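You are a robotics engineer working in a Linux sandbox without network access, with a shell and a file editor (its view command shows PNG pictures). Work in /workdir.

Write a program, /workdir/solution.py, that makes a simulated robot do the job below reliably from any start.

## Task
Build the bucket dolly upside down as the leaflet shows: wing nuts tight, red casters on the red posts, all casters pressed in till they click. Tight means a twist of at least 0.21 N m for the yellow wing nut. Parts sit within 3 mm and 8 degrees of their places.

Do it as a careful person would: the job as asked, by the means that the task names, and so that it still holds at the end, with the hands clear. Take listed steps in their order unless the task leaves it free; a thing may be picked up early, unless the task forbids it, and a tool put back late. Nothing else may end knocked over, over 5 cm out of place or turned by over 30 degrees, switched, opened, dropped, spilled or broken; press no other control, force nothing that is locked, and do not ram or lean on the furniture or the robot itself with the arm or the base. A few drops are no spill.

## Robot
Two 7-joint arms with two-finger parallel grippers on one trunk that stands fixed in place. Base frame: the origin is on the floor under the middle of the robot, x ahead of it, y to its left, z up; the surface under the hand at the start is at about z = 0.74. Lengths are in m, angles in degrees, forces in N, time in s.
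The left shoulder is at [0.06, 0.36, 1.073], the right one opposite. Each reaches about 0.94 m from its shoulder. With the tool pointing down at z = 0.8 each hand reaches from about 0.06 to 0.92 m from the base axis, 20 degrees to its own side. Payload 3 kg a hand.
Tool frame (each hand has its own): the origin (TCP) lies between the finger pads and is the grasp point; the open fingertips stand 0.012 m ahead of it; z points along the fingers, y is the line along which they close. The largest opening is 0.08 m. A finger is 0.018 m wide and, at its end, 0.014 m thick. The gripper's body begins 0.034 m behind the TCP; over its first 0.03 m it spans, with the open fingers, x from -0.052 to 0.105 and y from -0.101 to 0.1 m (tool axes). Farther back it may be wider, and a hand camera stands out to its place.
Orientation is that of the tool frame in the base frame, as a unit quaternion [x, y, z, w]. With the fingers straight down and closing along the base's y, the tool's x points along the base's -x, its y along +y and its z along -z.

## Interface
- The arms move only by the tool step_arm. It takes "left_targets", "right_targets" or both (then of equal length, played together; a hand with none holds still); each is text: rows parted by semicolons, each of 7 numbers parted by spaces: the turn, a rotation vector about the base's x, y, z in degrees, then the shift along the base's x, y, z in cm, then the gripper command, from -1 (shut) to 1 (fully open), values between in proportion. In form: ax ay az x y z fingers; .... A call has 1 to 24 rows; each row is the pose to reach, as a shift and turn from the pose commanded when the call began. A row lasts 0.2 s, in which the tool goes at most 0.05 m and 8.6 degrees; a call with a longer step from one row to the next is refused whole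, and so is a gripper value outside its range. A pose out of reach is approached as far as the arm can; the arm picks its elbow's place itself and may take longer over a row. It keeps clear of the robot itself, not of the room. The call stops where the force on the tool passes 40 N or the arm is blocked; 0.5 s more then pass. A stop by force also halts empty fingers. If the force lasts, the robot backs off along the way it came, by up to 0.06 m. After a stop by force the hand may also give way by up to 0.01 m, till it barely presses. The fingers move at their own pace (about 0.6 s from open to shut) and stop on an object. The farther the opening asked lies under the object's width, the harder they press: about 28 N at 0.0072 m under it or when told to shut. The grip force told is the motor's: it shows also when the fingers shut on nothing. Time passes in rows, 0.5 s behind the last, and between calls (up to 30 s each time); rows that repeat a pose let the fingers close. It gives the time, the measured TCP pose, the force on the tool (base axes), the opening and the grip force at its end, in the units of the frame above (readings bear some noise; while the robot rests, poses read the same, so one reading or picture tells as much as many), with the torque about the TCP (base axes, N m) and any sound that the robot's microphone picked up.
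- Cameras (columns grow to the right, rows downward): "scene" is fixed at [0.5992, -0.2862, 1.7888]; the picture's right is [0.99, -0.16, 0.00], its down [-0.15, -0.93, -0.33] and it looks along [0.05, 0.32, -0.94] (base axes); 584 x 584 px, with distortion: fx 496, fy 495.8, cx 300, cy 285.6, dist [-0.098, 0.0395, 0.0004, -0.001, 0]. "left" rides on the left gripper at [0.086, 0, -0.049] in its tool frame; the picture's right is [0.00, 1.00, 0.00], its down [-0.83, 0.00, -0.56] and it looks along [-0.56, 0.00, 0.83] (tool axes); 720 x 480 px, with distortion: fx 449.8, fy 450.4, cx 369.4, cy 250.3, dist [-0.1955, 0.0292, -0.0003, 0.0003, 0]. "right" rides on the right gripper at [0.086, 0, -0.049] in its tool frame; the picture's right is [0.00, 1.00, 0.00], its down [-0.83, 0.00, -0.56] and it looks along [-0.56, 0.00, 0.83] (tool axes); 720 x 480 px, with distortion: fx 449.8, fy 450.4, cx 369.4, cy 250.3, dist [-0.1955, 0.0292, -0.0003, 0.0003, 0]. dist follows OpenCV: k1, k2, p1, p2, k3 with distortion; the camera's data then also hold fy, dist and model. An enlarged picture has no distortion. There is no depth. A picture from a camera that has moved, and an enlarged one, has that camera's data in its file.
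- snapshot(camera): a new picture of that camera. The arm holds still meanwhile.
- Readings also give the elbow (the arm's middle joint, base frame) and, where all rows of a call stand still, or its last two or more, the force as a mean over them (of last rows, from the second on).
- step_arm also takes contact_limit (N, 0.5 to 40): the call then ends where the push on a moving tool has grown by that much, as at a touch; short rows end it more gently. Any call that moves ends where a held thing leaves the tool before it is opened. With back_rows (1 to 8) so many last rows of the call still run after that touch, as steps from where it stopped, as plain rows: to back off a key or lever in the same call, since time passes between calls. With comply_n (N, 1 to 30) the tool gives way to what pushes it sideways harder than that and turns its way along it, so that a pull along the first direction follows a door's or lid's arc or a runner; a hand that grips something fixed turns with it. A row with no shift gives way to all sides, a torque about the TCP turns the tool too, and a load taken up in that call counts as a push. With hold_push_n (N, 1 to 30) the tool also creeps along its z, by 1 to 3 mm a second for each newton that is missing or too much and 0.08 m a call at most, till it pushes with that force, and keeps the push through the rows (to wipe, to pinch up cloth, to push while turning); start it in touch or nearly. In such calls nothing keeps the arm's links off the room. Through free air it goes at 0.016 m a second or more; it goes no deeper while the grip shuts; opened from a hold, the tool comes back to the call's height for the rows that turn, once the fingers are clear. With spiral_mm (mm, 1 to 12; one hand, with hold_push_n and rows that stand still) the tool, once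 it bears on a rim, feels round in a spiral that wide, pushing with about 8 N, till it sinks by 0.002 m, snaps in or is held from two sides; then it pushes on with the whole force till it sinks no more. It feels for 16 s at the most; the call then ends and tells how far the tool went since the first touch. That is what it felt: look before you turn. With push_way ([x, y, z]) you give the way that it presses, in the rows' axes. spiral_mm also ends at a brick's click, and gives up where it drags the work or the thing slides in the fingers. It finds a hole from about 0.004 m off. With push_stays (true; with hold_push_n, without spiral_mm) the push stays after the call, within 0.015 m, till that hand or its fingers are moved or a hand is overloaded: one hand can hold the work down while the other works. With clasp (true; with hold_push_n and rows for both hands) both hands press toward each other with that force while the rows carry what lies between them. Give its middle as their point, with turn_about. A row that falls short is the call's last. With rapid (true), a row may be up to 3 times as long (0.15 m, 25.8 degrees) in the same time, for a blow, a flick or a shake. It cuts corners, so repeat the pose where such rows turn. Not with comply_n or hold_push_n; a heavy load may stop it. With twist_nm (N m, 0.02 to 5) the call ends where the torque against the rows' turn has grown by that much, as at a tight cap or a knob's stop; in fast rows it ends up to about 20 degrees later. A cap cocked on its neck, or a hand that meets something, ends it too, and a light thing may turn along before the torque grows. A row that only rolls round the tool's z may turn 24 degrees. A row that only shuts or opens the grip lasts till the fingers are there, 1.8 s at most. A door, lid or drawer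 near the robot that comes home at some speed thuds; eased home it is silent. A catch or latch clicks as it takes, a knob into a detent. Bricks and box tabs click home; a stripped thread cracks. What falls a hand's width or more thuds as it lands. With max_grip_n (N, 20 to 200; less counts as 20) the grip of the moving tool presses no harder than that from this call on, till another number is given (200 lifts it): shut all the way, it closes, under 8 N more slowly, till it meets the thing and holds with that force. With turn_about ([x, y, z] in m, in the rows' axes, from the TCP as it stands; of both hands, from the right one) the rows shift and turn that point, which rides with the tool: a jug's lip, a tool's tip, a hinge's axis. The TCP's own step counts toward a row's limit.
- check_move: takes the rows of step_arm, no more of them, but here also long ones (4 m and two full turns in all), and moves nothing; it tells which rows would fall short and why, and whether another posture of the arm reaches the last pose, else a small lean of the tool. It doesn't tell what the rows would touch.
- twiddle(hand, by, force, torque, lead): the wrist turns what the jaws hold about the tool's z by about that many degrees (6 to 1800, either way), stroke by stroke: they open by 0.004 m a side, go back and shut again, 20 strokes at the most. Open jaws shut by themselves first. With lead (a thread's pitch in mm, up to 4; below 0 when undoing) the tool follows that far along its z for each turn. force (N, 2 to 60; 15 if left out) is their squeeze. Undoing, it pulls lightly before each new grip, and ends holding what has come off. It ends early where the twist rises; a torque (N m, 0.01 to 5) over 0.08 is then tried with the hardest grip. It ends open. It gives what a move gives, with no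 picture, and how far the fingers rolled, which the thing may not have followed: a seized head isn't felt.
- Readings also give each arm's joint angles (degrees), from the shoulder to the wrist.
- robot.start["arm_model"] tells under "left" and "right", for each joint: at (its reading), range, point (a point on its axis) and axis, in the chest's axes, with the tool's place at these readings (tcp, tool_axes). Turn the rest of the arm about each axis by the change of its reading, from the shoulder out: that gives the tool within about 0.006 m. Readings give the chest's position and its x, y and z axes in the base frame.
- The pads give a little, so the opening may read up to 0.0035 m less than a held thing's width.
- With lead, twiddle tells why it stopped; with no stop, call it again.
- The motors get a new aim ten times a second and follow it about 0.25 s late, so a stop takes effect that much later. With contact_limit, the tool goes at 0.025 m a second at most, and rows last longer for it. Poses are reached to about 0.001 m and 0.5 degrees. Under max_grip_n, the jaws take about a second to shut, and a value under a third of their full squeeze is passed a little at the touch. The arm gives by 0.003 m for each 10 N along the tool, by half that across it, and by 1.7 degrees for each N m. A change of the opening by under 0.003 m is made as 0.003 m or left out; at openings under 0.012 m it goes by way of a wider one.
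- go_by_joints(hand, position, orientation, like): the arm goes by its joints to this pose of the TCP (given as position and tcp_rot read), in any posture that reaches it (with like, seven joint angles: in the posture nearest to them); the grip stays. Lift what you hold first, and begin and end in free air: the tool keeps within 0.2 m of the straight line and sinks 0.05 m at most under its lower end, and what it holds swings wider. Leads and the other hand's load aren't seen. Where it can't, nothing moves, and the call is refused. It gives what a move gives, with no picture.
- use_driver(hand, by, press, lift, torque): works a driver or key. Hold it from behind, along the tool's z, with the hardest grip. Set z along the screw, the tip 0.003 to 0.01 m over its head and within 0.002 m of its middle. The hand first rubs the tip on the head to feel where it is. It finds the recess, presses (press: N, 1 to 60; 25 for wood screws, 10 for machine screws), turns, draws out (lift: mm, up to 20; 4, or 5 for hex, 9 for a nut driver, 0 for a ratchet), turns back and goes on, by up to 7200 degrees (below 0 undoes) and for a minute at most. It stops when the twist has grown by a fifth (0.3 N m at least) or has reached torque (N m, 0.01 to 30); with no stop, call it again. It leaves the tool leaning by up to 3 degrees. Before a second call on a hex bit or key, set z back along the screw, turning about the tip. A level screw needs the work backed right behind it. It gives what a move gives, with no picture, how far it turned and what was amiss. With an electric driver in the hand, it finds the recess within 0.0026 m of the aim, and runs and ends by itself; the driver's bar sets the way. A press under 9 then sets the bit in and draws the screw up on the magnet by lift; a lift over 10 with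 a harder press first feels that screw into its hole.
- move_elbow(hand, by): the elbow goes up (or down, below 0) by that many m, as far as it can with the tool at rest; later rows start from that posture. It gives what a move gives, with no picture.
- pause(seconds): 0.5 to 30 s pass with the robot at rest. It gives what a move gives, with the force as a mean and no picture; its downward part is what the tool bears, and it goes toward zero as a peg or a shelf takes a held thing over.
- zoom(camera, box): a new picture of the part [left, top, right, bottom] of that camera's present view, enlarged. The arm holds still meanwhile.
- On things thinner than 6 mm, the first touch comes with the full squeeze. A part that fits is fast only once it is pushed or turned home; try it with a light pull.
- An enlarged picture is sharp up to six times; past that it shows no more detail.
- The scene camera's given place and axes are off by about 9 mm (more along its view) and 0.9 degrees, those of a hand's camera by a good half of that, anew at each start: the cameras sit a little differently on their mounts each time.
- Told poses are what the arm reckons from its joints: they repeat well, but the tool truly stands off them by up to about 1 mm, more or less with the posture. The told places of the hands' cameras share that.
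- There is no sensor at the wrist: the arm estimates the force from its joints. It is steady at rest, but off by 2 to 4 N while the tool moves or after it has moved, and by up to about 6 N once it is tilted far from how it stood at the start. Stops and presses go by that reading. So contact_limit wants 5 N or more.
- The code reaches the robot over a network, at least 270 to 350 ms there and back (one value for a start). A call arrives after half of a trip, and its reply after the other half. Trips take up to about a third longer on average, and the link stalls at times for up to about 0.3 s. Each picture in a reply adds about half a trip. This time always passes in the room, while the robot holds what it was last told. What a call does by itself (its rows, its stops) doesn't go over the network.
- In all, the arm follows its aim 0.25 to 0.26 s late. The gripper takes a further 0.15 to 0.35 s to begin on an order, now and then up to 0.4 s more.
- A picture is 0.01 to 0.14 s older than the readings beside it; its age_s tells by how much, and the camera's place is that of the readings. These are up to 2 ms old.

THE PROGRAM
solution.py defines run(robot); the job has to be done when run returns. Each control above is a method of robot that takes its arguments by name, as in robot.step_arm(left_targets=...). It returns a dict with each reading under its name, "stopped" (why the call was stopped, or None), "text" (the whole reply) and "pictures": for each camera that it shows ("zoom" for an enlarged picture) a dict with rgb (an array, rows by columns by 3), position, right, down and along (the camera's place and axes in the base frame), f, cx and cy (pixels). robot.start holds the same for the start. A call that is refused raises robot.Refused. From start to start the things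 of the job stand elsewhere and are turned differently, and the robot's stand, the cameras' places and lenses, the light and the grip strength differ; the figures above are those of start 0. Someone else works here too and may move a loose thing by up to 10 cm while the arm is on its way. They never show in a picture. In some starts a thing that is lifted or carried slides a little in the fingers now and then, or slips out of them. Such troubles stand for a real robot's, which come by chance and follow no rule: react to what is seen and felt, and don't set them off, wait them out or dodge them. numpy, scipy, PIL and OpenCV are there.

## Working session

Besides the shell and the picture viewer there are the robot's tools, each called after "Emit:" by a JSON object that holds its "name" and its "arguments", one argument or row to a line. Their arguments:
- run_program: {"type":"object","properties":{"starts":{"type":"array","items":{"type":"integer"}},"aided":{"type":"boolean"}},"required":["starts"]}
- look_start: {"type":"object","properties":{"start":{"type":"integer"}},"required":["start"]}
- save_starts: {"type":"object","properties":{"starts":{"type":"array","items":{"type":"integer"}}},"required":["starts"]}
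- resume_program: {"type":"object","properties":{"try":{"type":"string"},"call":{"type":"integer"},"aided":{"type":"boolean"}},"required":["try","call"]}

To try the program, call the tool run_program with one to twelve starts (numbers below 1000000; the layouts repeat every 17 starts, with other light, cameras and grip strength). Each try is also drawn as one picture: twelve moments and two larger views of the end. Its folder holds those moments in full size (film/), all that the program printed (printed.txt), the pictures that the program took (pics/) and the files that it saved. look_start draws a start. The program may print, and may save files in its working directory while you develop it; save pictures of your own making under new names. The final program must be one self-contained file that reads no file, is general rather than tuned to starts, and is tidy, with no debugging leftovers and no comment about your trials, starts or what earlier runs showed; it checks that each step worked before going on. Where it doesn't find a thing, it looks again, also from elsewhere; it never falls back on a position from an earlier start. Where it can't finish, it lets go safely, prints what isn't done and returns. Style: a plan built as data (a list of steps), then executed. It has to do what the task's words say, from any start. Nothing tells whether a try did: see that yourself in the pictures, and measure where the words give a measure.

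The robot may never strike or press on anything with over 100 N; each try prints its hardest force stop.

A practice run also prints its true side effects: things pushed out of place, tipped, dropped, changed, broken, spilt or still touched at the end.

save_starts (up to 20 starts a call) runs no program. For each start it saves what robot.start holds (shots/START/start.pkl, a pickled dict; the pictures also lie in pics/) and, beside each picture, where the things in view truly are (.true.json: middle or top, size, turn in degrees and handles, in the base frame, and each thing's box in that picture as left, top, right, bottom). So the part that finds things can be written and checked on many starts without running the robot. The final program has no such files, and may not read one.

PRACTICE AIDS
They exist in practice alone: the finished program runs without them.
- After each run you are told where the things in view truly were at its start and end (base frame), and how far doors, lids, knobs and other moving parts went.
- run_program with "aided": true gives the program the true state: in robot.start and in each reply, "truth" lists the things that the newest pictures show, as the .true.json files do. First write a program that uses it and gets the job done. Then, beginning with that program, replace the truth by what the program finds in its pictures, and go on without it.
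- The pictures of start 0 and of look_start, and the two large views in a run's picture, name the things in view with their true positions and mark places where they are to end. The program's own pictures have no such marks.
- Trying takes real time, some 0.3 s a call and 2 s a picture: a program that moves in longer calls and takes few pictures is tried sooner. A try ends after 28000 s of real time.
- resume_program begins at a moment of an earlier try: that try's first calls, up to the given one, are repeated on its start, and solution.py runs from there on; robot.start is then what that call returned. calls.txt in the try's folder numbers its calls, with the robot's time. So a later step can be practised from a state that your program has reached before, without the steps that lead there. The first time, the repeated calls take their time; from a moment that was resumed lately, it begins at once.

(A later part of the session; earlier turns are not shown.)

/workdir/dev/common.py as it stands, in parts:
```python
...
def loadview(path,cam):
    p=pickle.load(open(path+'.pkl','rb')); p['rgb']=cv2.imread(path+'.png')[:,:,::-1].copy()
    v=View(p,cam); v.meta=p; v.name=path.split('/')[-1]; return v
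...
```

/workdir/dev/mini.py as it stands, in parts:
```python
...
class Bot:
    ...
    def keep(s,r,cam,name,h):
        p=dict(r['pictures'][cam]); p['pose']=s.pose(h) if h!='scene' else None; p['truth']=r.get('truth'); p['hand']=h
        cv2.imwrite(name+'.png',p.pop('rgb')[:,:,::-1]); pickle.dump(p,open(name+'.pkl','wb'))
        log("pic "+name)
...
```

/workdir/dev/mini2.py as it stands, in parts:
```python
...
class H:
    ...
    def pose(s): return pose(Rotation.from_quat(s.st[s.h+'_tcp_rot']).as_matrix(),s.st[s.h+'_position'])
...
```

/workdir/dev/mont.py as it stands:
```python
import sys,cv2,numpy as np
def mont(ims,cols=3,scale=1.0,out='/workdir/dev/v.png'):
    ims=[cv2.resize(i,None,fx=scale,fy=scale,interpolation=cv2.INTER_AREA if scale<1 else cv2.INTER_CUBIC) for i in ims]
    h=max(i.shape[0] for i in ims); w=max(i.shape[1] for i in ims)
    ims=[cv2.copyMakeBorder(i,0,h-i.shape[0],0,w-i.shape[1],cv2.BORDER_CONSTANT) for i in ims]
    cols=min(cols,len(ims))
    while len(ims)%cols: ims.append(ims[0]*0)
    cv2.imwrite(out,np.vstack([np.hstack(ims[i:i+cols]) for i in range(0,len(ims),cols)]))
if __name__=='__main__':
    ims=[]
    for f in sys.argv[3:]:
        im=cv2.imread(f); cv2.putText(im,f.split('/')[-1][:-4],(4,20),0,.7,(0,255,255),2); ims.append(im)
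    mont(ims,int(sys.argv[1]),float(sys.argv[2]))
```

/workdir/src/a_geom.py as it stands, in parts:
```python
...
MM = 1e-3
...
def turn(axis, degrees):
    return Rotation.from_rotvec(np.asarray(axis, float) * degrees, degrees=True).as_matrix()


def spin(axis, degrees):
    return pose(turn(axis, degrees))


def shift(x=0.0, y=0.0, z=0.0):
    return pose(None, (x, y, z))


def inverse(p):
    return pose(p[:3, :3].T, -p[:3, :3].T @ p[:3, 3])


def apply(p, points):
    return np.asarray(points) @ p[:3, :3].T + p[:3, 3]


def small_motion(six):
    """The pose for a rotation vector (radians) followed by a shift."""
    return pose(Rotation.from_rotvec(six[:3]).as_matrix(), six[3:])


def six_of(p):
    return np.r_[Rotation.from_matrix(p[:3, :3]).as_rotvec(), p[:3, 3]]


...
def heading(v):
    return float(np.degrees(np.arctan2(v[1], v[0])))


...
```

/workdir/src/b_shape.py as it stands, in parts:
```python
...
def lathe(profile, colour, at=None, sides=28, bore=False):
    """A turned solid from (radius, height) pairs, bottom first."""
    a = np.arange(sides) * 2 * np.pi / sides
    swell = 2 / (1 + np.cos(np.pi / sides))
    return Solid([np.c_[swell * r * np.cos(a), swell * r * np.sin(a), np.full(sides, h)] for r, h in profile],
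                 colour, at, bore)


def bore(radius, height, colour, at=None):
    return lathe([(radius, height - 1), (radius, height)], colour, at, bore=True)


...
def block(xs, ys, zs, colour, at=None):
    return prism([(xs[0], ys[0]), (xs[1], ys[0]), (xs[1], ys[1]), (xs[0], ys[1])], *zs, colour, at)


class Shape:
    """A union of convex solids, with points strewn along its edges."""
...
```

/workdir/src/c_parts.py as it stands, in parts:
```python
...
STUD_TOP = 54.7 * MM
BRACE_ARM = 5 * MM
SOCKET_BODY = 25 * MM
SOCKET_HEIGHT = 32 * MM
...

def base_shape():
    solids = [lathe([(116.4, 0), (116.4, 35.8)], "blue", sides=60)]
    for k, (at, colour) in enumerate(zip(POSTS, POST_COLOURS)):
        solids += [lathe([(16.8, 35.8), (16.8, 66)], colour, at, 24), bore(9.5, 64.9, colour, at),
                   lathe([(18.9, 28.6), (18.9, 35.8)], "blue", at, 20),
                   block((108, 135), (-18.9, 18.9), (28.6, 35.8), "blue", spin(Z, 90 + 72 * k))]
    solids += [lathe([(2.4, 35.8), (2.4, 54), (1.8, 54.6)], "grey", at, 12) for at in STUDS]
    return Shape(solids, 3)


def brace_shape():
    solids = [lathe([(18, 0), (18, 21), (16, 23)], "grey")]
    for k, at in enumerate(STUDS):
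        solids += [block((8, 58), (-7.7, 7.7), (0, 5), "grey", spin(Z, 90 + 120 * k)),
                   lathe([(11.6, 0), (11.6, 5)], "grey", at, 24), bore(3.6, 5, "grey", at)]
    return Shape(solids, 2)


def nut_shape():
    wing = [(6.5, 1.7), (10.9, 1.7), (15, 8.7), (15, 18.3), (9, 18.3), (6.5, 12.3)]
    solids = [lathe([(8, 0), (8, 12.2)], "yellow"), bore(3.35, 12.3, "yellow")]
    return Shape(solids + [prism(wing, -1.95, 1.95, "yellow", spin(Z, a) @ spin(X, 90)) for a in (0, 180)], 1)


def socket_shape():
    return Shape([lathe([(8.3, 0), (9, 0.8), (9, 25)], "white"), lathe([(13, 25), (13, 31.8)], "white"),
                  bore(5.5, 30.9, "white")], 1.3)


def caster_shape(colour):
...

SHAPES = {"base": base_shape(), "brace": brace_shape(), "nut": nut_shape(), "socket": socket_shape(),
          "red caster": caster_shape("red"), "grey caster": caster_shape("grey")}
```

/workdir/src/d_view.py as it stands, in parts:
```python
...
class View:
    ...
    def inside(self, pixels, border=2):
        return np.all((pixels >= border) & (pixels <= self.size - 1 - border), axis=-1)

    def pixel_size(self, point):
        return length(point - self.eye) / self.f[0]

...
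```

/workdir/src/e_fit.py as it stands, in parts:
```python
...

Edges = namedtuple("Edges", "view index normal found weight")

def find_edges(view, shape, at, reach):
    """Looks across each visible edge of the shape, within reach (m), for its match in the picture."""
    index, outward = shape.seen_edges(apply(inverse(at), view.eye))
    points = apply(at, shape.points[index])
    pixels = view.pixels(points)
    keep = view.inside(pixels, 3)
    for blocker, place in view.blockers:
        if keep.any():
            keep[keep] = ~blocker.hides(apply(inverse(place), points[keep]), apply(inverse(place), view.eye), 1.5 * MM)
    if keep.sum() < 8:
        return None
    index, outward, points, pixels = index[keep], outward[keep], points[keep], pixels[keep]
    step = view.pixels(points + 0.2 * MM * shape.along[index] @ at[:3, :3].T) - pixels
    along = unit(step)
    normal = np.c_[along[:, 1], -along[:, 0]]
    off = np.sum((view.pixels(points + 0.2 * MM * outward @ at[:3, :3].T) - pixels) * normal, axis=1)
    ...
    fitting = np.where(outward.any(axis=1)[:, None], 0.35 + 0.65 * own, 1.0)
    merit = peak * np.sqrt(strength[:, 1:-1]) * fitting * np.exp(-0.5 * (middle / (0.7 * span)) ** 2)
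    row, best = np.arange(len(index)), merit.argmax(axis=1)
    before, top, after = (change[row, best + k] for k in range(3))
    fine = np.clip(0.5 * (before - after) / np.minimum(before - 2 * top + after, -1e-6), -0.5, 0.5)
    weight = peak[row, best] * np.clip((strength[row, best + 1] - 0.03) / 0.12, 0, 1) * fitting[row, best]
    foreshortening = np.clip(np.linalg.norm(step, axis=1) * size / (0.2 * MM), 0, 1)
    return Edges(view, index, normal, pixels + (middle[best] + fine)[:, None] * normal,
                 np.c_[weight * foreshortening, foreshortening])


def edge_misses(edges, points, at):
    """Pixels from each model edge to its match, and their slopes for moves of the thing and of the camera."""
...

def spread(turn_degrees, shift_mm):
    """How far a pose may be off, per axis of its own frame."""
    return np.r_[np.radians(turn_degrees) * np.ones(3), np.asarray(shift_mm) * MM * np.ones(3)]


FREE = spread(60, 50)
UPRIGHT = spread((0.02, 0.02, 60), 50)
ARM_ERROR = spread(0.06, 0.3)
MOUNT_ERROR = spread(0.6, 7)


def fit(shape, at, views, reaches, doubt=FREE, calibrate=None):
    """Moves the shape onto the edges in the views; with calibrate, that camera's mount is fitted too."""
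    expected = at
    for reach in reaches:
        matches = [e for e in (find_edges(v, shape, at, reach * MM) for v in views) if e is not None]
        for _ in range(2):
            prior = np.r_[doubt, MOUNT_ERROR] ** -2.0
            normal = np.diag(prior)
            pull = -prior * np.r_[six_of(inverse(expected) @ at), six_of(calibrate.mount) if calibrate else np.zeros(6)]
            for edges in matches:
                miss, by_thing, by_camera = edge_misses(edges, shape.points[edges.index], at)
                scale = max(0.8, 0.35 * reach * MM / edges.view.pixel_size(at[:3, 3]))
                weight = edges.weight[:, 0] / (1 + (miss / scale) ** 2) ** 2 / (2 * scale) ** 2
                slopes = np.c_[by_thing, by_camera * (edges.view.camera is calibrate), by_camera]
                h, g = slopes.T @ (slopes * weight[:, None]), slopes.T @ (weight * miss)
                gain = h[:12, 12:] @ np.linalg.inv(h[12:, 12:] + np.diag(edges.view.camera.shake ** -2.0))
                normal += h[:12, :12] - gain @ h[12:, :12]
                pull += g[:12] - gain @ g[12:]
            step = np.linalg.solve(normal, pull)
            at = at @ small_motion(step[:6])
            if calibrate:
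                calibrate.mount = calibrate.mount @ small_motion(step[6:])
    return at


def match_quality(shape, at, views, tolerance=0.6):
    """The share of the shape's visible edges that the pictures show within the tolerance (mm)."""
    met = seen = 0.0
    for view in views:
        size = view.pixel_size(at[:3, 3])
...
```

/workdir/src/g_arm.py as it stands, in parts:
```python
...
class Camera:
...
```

View /workdir/dev/v1.png

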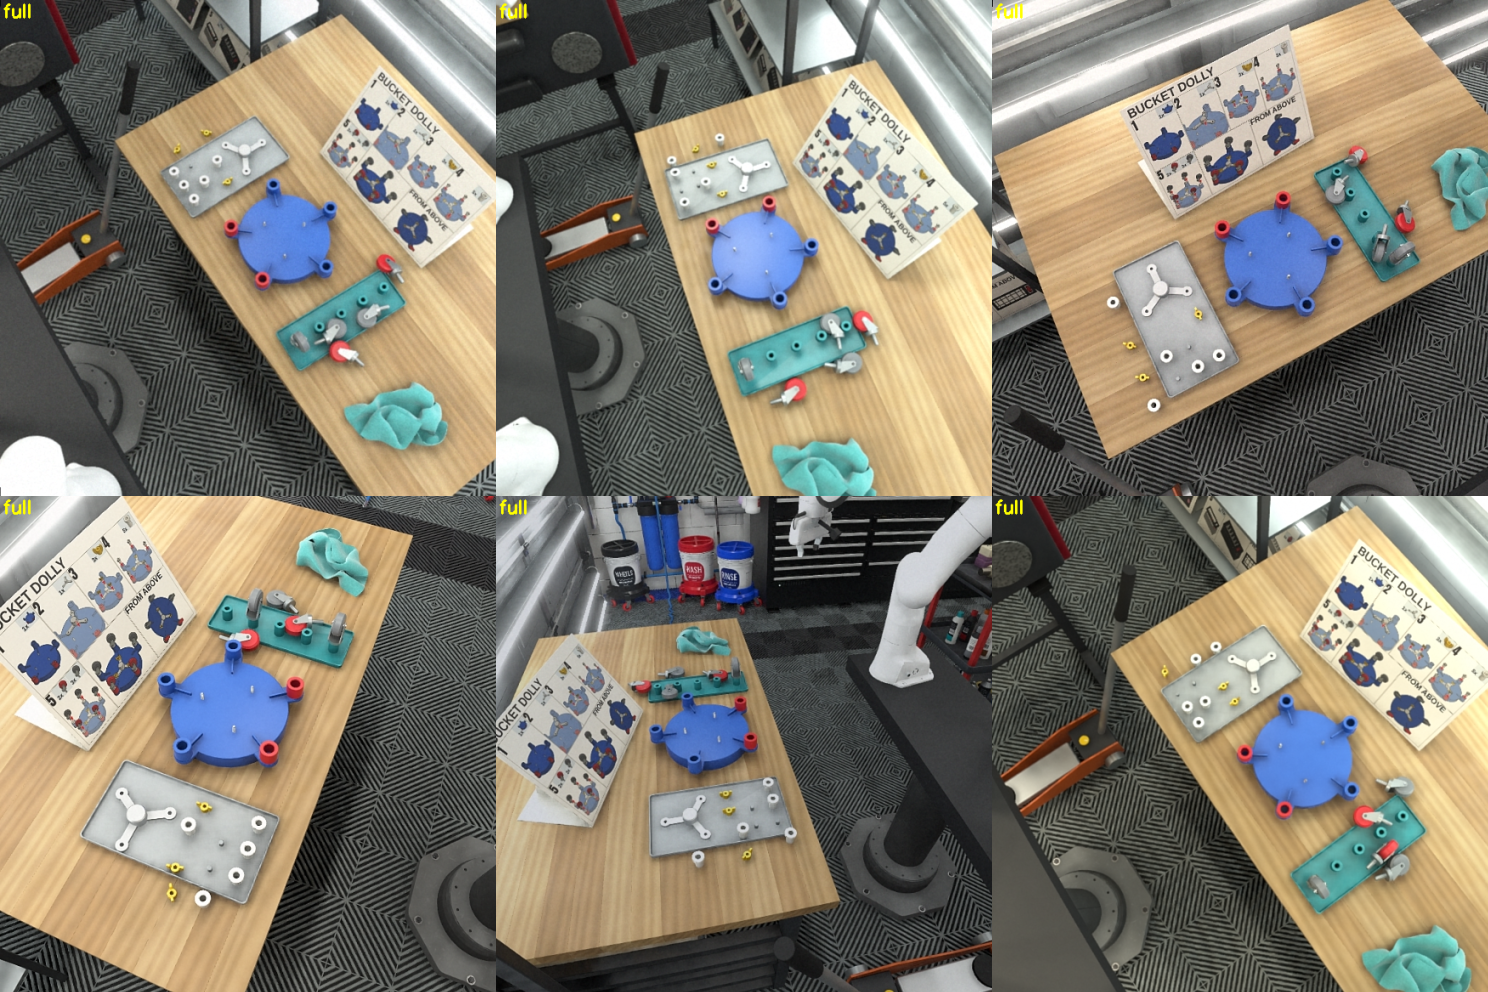

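View /workdir/dev/v.png

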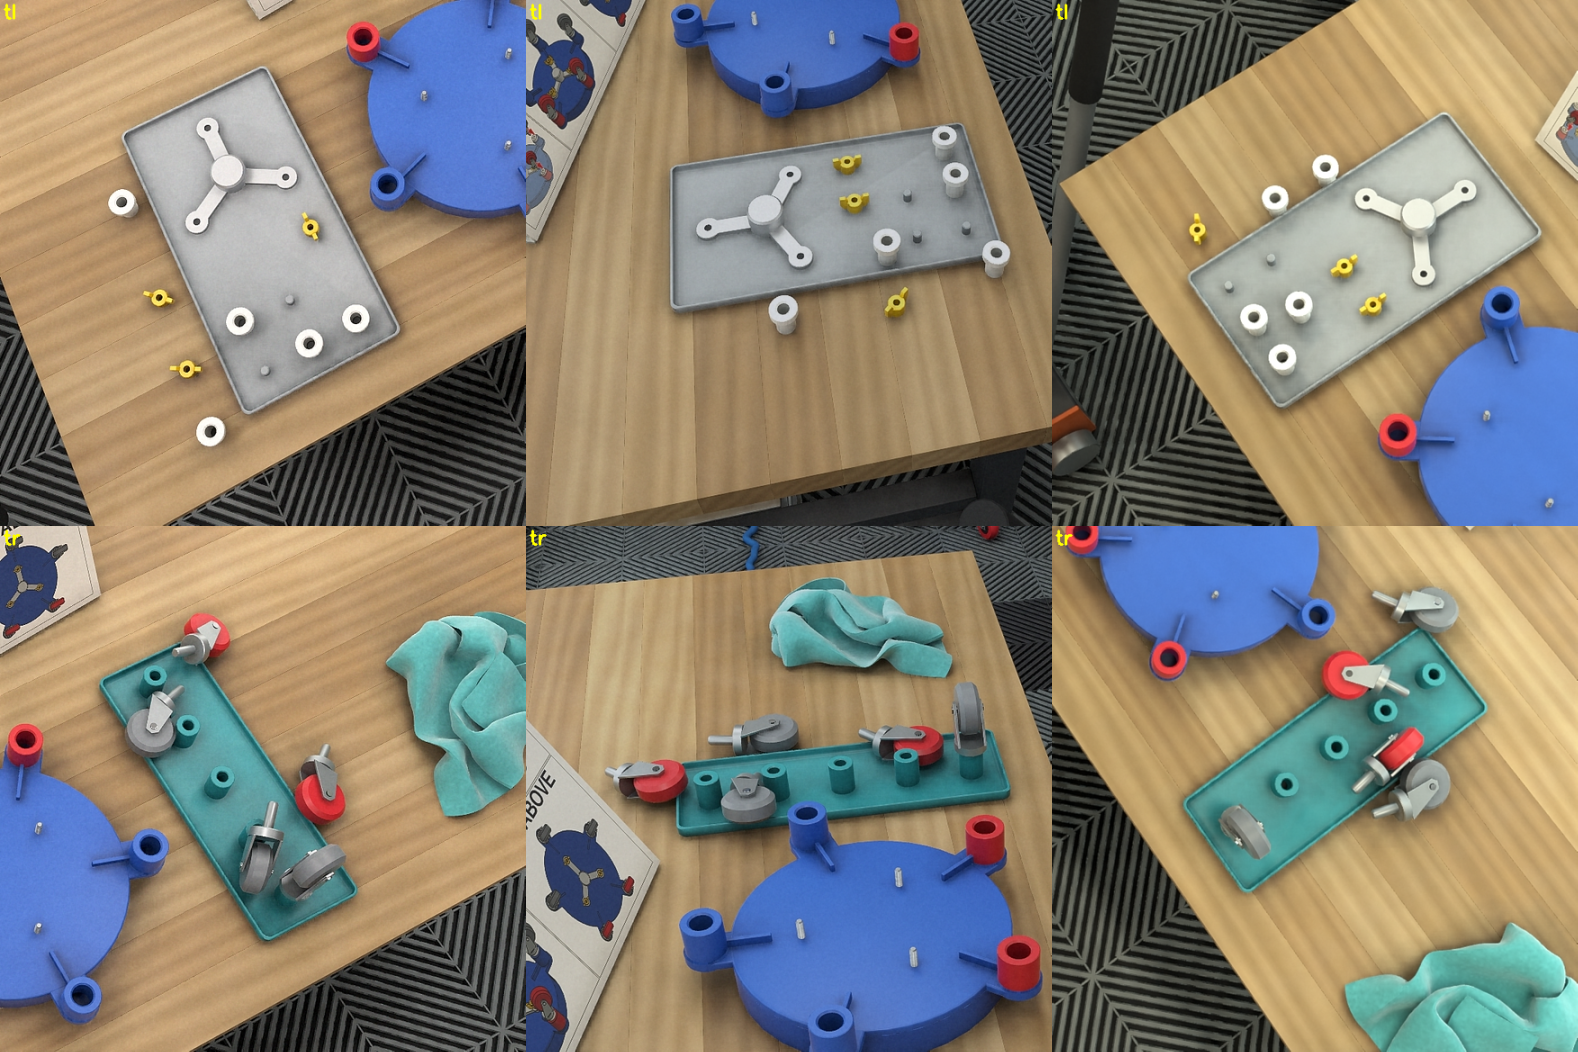

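```bash
cd /workdir; python3 - <<'E'
s=open('src/c_parts.py').read()
s=s.replace("BRACE_ARM = 5 * MM\n","BRACE_ARM = 5.6 * MM\n").replace("(0, 5), \"grey\", spin","(0, 5.6), \"grey\", spin").replace('lathe([(11.6, 0), (11.6, 5)], "grey", at, 24), bore(3.6, 5, "grey", at)','lathe([(11.6, 0), (11.6, 5.6)], "grey", at, 24), bore(3.7, 5.6, "grey", at)')
a=s.index('SHAPES = {')
s=s[:a]+'''def tray_shape(long, wide, colour, fittings):
    walls = [block((-a, a), (b - 3, b), (0, 16), colour, spin(Z, angle))
             for angle, (a, b) in zip((0, 90, 180, 270), 2 * [(long / 2, wide / 2), (wide / 2, long / 2)])]
    return Shape([block((3 - long / 2, long / 2 - 3), (3 - wide / 2, wide / 2 - 3), (0, 4), colour)] + walls + fittings, 4)


def socket_tray_shape():
    return tray_shape(320, 170, "grey", [lathe([(4, 4), (4, 16)], "grey", at, 12) for at in PEGS])


def caster_tray_shape():
    return tray_shape(330, 100, "teal", [solid for at in CUPS for solid in
                                         (lathe([(11, 4), (11, 34)], "teal", at, 20), bore(5.7, 34, "teal", at))])


SHAPES = {"base": base_shape(), "socket tray": socket_tray_shape(), "caster tray": caster_tray_shape(),
          "brace": brace_shape(), "nut": nut_shape(), "socket": socket_shape(),
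          "red caster": caster_shape("red"), "grey caster": caster_shape("grey")}
'''
s=s.replace("\n\n\ndef base_shape","\nPEGS = [shift(x * MM, y * MM) for x, y in ((-130, 50), (-130, 0), (-130, -50), (-80, 50), (-80, 0))]\nCUPS = [shift(64 * MM * k, 8 * MM) for k in range(-2, 3)]\n\n\ndef base_shape")
open('src/c_parts.py','w').write(s)

s=open('src/e_fit.py').read()
a=s.index('def spread(')
s=s[:a]+'''def spread(turn_degrees, shift_mm):
    """How far a pose may be off, about and along each axis."""
    return np.r_[np.radians(turn_degrees) * np.ones(3), np.asarray(shift_mm) * MM * np.ones(3)]


UPRIGHT = spread((0.02, 0.02, 60), 50)
FIXED = spread(0.005, 0.01)
ARM_ERROR = spread(0.06, 0.3)
MOUNT_ERROR = spread(0.8, 8)


def fit(shape, at, views, reaches, doubt, axes=None, calibrate=None):
    """Moves the shape onto the edges in the views; with calibrate, that camera's mount is fitted too.

    The doubt holds for the shape's middle, in the given axes (else the base frame's)."""
    frame = expected = pose(axes, apply(at, shape.middle))
    within = inverse(frame) @ at
    points = apply(within, shape.points)
    prior = np.r_[doubt, MOUNT_ERROR] ** -2.0
    for reach in reaches:
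        matches = [e for e in (find_edges(v, shape, frame @ within, reach * MM) for v in views) if e is not None]
        for _ in range(3):
            normal = np.diag(prior)
            pull = -prior * np.r_[six_of(inverse(expected) @ frame), six_of(calibrate.mount if calibrate else pose())]
            for edges in matches:
                miss, by_thing, by_camera = edge_misses(edges, points[edges.index], frame)
                scale = max(0.8, 0.35 * reach * MM / edges.view.pixel_size(frame[:3, 3]))
                weight = edges.weight[:, 0] / (1 + (miss / scale) ** 2) ** 2 / (2 * scale) ** 2
                slopes = np.c_[by_thing, by_camera * (edges.view.camera is calibrate), by_camera]
                h, g = slopes.T @ (slopes * weight[:, None]), slopes.T @ (weight * miss)
                gain = h[:12, 12:] @ np.linalg.inv(h[12:, 12:] + np.diag(edges.view.camera.shake ** -2.0))
                normal += h[:12, :12] - gain @ h[12:, :12]
                pull += g[:12] - gain @ g[12:]
            step = np.linalg.solve(normal, pull)
            frame = frame @ small_motion(step[:6])
            if calibrate:
                calibrate.mount = calibrate.mount @ small_motion(step[6:])
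    return frame @ within


def match_quality(shape, at, views, tolerance=0.6):
    """The share of the shape's visible edges that the pictures show within the tolerance (mm)."""
    met = seen = 0.0
    for view in views:
        size = view.pixel_size(at[:3, 3])
        limit = max(0.9, tolerance * MM / size)
        edges = find_edges(view, shape, at, 2 * limit * size)
        if edges is not None:
            miss = edge_misses(edges, shape.points[edges.index], at)[0]
            met += np.sum(np.minimum(2 * edges.weight[:, 0], edges.weight[:, 1]) * np.exp(-0.5 * (miss / limit) ** 2))
            seen += max(edges.weight[:, 1].sum(), 0.4 * edges.in_frame)
    return met / seen if seen > 15 else 0.0
'''
s=s.replace('"view index normal found weight"','"view index normal found weight in_frame"').replace("    keep = view.inside(pixels, 3)\n","    keep = view.inside(pixels, 3)\n    in_frame = keep.sum()\n").replace("np.c_[weight * foreshortening, foreshortening])","np.c_[weight * foreshortening, foreshortening], in_frame)")
open('src/e_fit.py','w').write(s)
E
cat >> dev/common.py <<'E'
np.set_printoptions(precision=4,suppress=True,linewidth=200)
def basepose(t): return pose(turn(Z,t['yaw']),[*t['centre'][:2],.74])@shift(0,-.0128,0)
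CAL=[12,12,10,8,6,5,4,4,3,3,2,2,1.5,1.5]
def dataset(d):
    class D: pass
    D.cams={k:Camera(k,ARM_ERROR) for k in 'lrs'}
    D.v={os.path.basename(f)[:-4]:None for f in glob.glob(d+'/*.pkl')}
    for n in D.v: D.v[n]=loadview(d+'/'+n,D.cams[n[0] if n[1] in 'bt' and n[0] in 'lr' else 's'])
    D.truth=D.v['full'].meta['truth']; return D
def desc(T): return f"{(T[:3,3]*1000).round(1)} yaw {heading(T[:3,0]):.2f}"
E
cat > dev/t6.py <<'E'
from common import *
out={}
for s in (2,5,7,8,10,14):
    D=dataset(f'/workdir/runs/014_start{s}'); B0=basepose([t for t in D.truth if 'dolly' in t['name']][0]); S=SHAPES['base']; print(s,desc(B0))
    for h in 'lr':
        vs=[D.v[f'{h}b{i}'] for i in range(4)]; t=time.time()
        B=fit(S,B0,vs,CAL,UPRIGHT,calibrate=D.cams[h]); print('  ',h,desc(B),six_of(D.cams[h].mount),[round(float(match_quality(S,B,[v])),2) for v in vs],round(time.time()-t,1))
    fit(S,B,[D.v['tm']],[25,20,15]+CAL,FIXED,calibrate=D.cams['s']); print('   s',six_of(D.cams['s'].mount),match_quality(S,B,[D.v['tm']]))
    out[s]=dict(B=B,**{k:c.mount for k,c in D.cams.items()})
    print('   ',[(t['name'],t['size'],t['centre'],t['yaw']) for t in D.truth if 'tray' in t['name']])
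pickle.dump(out,open('/workdir/dev/cal014.pkl','wb'))
for n in ['lb0','lb1','lb2','lb3','rb0','rb1','rb2','rb3']: m=D.v[n].meta; print(n,m['joints'],np.round(m['model'][2],0),np.round(m['model'][3]-45,0))
E
cd dev; OMP_NUM_THREADS=1 python3 t6.py
```

```text
2 [ 780.3 -101.7  740. ] yaw -96.00
   l [ 781.5 -102.   739.9] yaw -95.47 [ 0.0048  0.0089 -0.0076 -0.0047  0.0002 -0.0047] [0.79, 0.85, 0.74, 0.78] 0.9
   r [ 781.  -101.8  740.3] yaw -95.71 [ 0.0035 -0.0067  0.0083  0.0036  0.0003  0.0037] [0.77, 0.78, 0.77, 0.78] 0.9
   s [ 0.0017  0.0008  0.0132 -0.0003 -0.0012  0.004 ] 0.14996354588063965
    []
5 [726.6 -90.2 740. ] yaw -178.00
   l [727.7 -90.6 739.8] yaw -177.84 [ 0.0039  0.0017 -0.0075 -0.0022 -0.009  -0.0075] [0.72, 0.78, 0.71, 0.76] 0.9
   r [726.1 -89.5 739.3] yaw -177.86 [-0.0105 -0.0047  0.0063  0.007  -0.004   0.0043] [0.82, 0.82, 0.81, 0.74] 1.0
   s [ 0.0013 -0.0035  0.0027 -0.0001  0.002  -0.001 ] 0.14132126734289557
    []
7 [787.8 -44.  740. ] yaw 90.00
   l [788.2 -44.1 739. ] yaw 89.93 [-0.0009  0.0021 -0.0061  0.001  -0.0037 -0.0062] [0.83, 0.84, 0.86, 0.83] 1.2
   r [788.1 -44.  739.7] yaw 90.02 [ 0.0051  0.0043 -0.0053 -0.0007 -0.0007  0.001 ] [0.83, 0.79, 0.81, 0.83] 1.4
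   s [ 0.0088 -0.0009  0.0019  0.001  -0.0042 -0.0032] 0.2551629084328113
    []
8 [793.2  64.6 740. ] yaw -88.00
   l [793.   64.9 739.9] yaw -88.04 [ 0.0011  0.0017  0.0026  0.0026 -0.0056  0.0003] [0.78, 0.8, 0.82, 0.82] 1.2
   r [793.6  64.3 740.1] yaw -88.21 [-0.0011 -0.0073  0.0047 -0.0014  0.0081 -0.0134] [0.81, 0.83, 0.8, 0.79] 1.2
   s [-0.011   0.0055 -0.0082 -0.0025  0.0048 -0.0025] 0.8508326007964306
    []
10 [ 726.2 -143.   740. ] yaw -90.00
   l [ 726.3 -143.1  739.3] yaw -90.41 [-0.0019 -0.0031 -0.0056 -0.0005  0.0012  0.0005] [0.8, 0.83, 0.8, 0.82] 1.4
   r [ 726.7 -143.   738.7] yaw -90.49 [-0.0042  0.0016 -0.0043  0.0001  0.0042 -0.0002] [0.83, 0.83, 0.84, 0.82] 1.2
   s [ 0.0008 -0.0054 -0.0057 -0.0103  0.0019  0.0108] 0.8540062887040801
    []
14 [801.2 -92.8 740. ] yaw -91.00
   l [801.1 -92.5 739. ] yaw -91.21 [ 0.0047  0.0021 -0.0035 -0.0018  0.0069  0.0082] [0.83, 0.85, 0.85, 0.81] 1.1
   r [801.7 -93.  739.9] yaw -91.28 [-0.0018 -0.0032  0.0036 -0.0036 -0.0001  0.0015] [0.82, 0.84, 0.81, 0.82] 1.3
   s [ 0.0099 -0.0098 -0.0124 -0.0022  0.0004 -0.0045] 0.8452221105260483
    []
lb0 [ 26.1  48.7  19.2  58.5 -14.9  74.7  92. ] 74.0 86.0
lb1 [-1.6 56.7 38.5 57.  -6.9 76.7 -5.9] 79.0 -18.0
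lb2 [ 11.9  53.   33.3  58.4 -39.6  67.5 -46.3] 61.0 -56.0
lb3 [   5.1   57.4   43.8   52.6  -36.5   81.  -122.3] 76.0 -135.0
rb0 [  7.   52.9  34.6  56.4 -27.7  77.9  96.3] 75.0 86.0
rb1 [-30.7  57.7  60.   74.1 -23.1  72.5   1.5] 73.0 -22.0
rb2 [-23.6  45.3  57.1  87.6 -54.5  64.1 -33.3] 50.0 -53.0
rb3 [ -28.7   56.4   68.    78.   -51.7   79.1 -111.2] 65.0 -135.0
```

```bash
cd /workdir; ls; ls src dev runs; wc -l src/*.py
```

```text
dev
pics
runs
shots
solution.py
src
start0
dev:
cal014.pkl
cam0.pkl
collect.py
common.py
dims.py
dims2.py
dims3.py
e1.py
e10.py
e2.py
e3.py
e4.py
e5.py
e6.py
e7.py
e8.py
e9.py
mini.py
mini2.py
mont.py
sc0.png
sc1.png
sc2.png
short.sh
t1.py
t2.py
t3.py
t4.py
t5.py
t6.py
tab.py
v.png
v1.png
v2.png

runs:
002_start13
003_start0
003_start1
003_start11
003_start3
004_start0
005_start1
006_start1
007_start1
008_start1
009_start1
010_start1
011_start1
012_start1
013_start1
014_start10
014_start14
014_start2
014_start5
014_start7
014_start8

src:
a_geom.py
b_shape.py
c_parts.py
d_view.py
e_fit.py
g_arm.py
   94 src/a_geom.py
  102 src/b_shape.py
   74 src/c_parts.py
   87 src/d_view.py
  110 src/e_fit.py
  167 src/g_arm.py
  634 total
```

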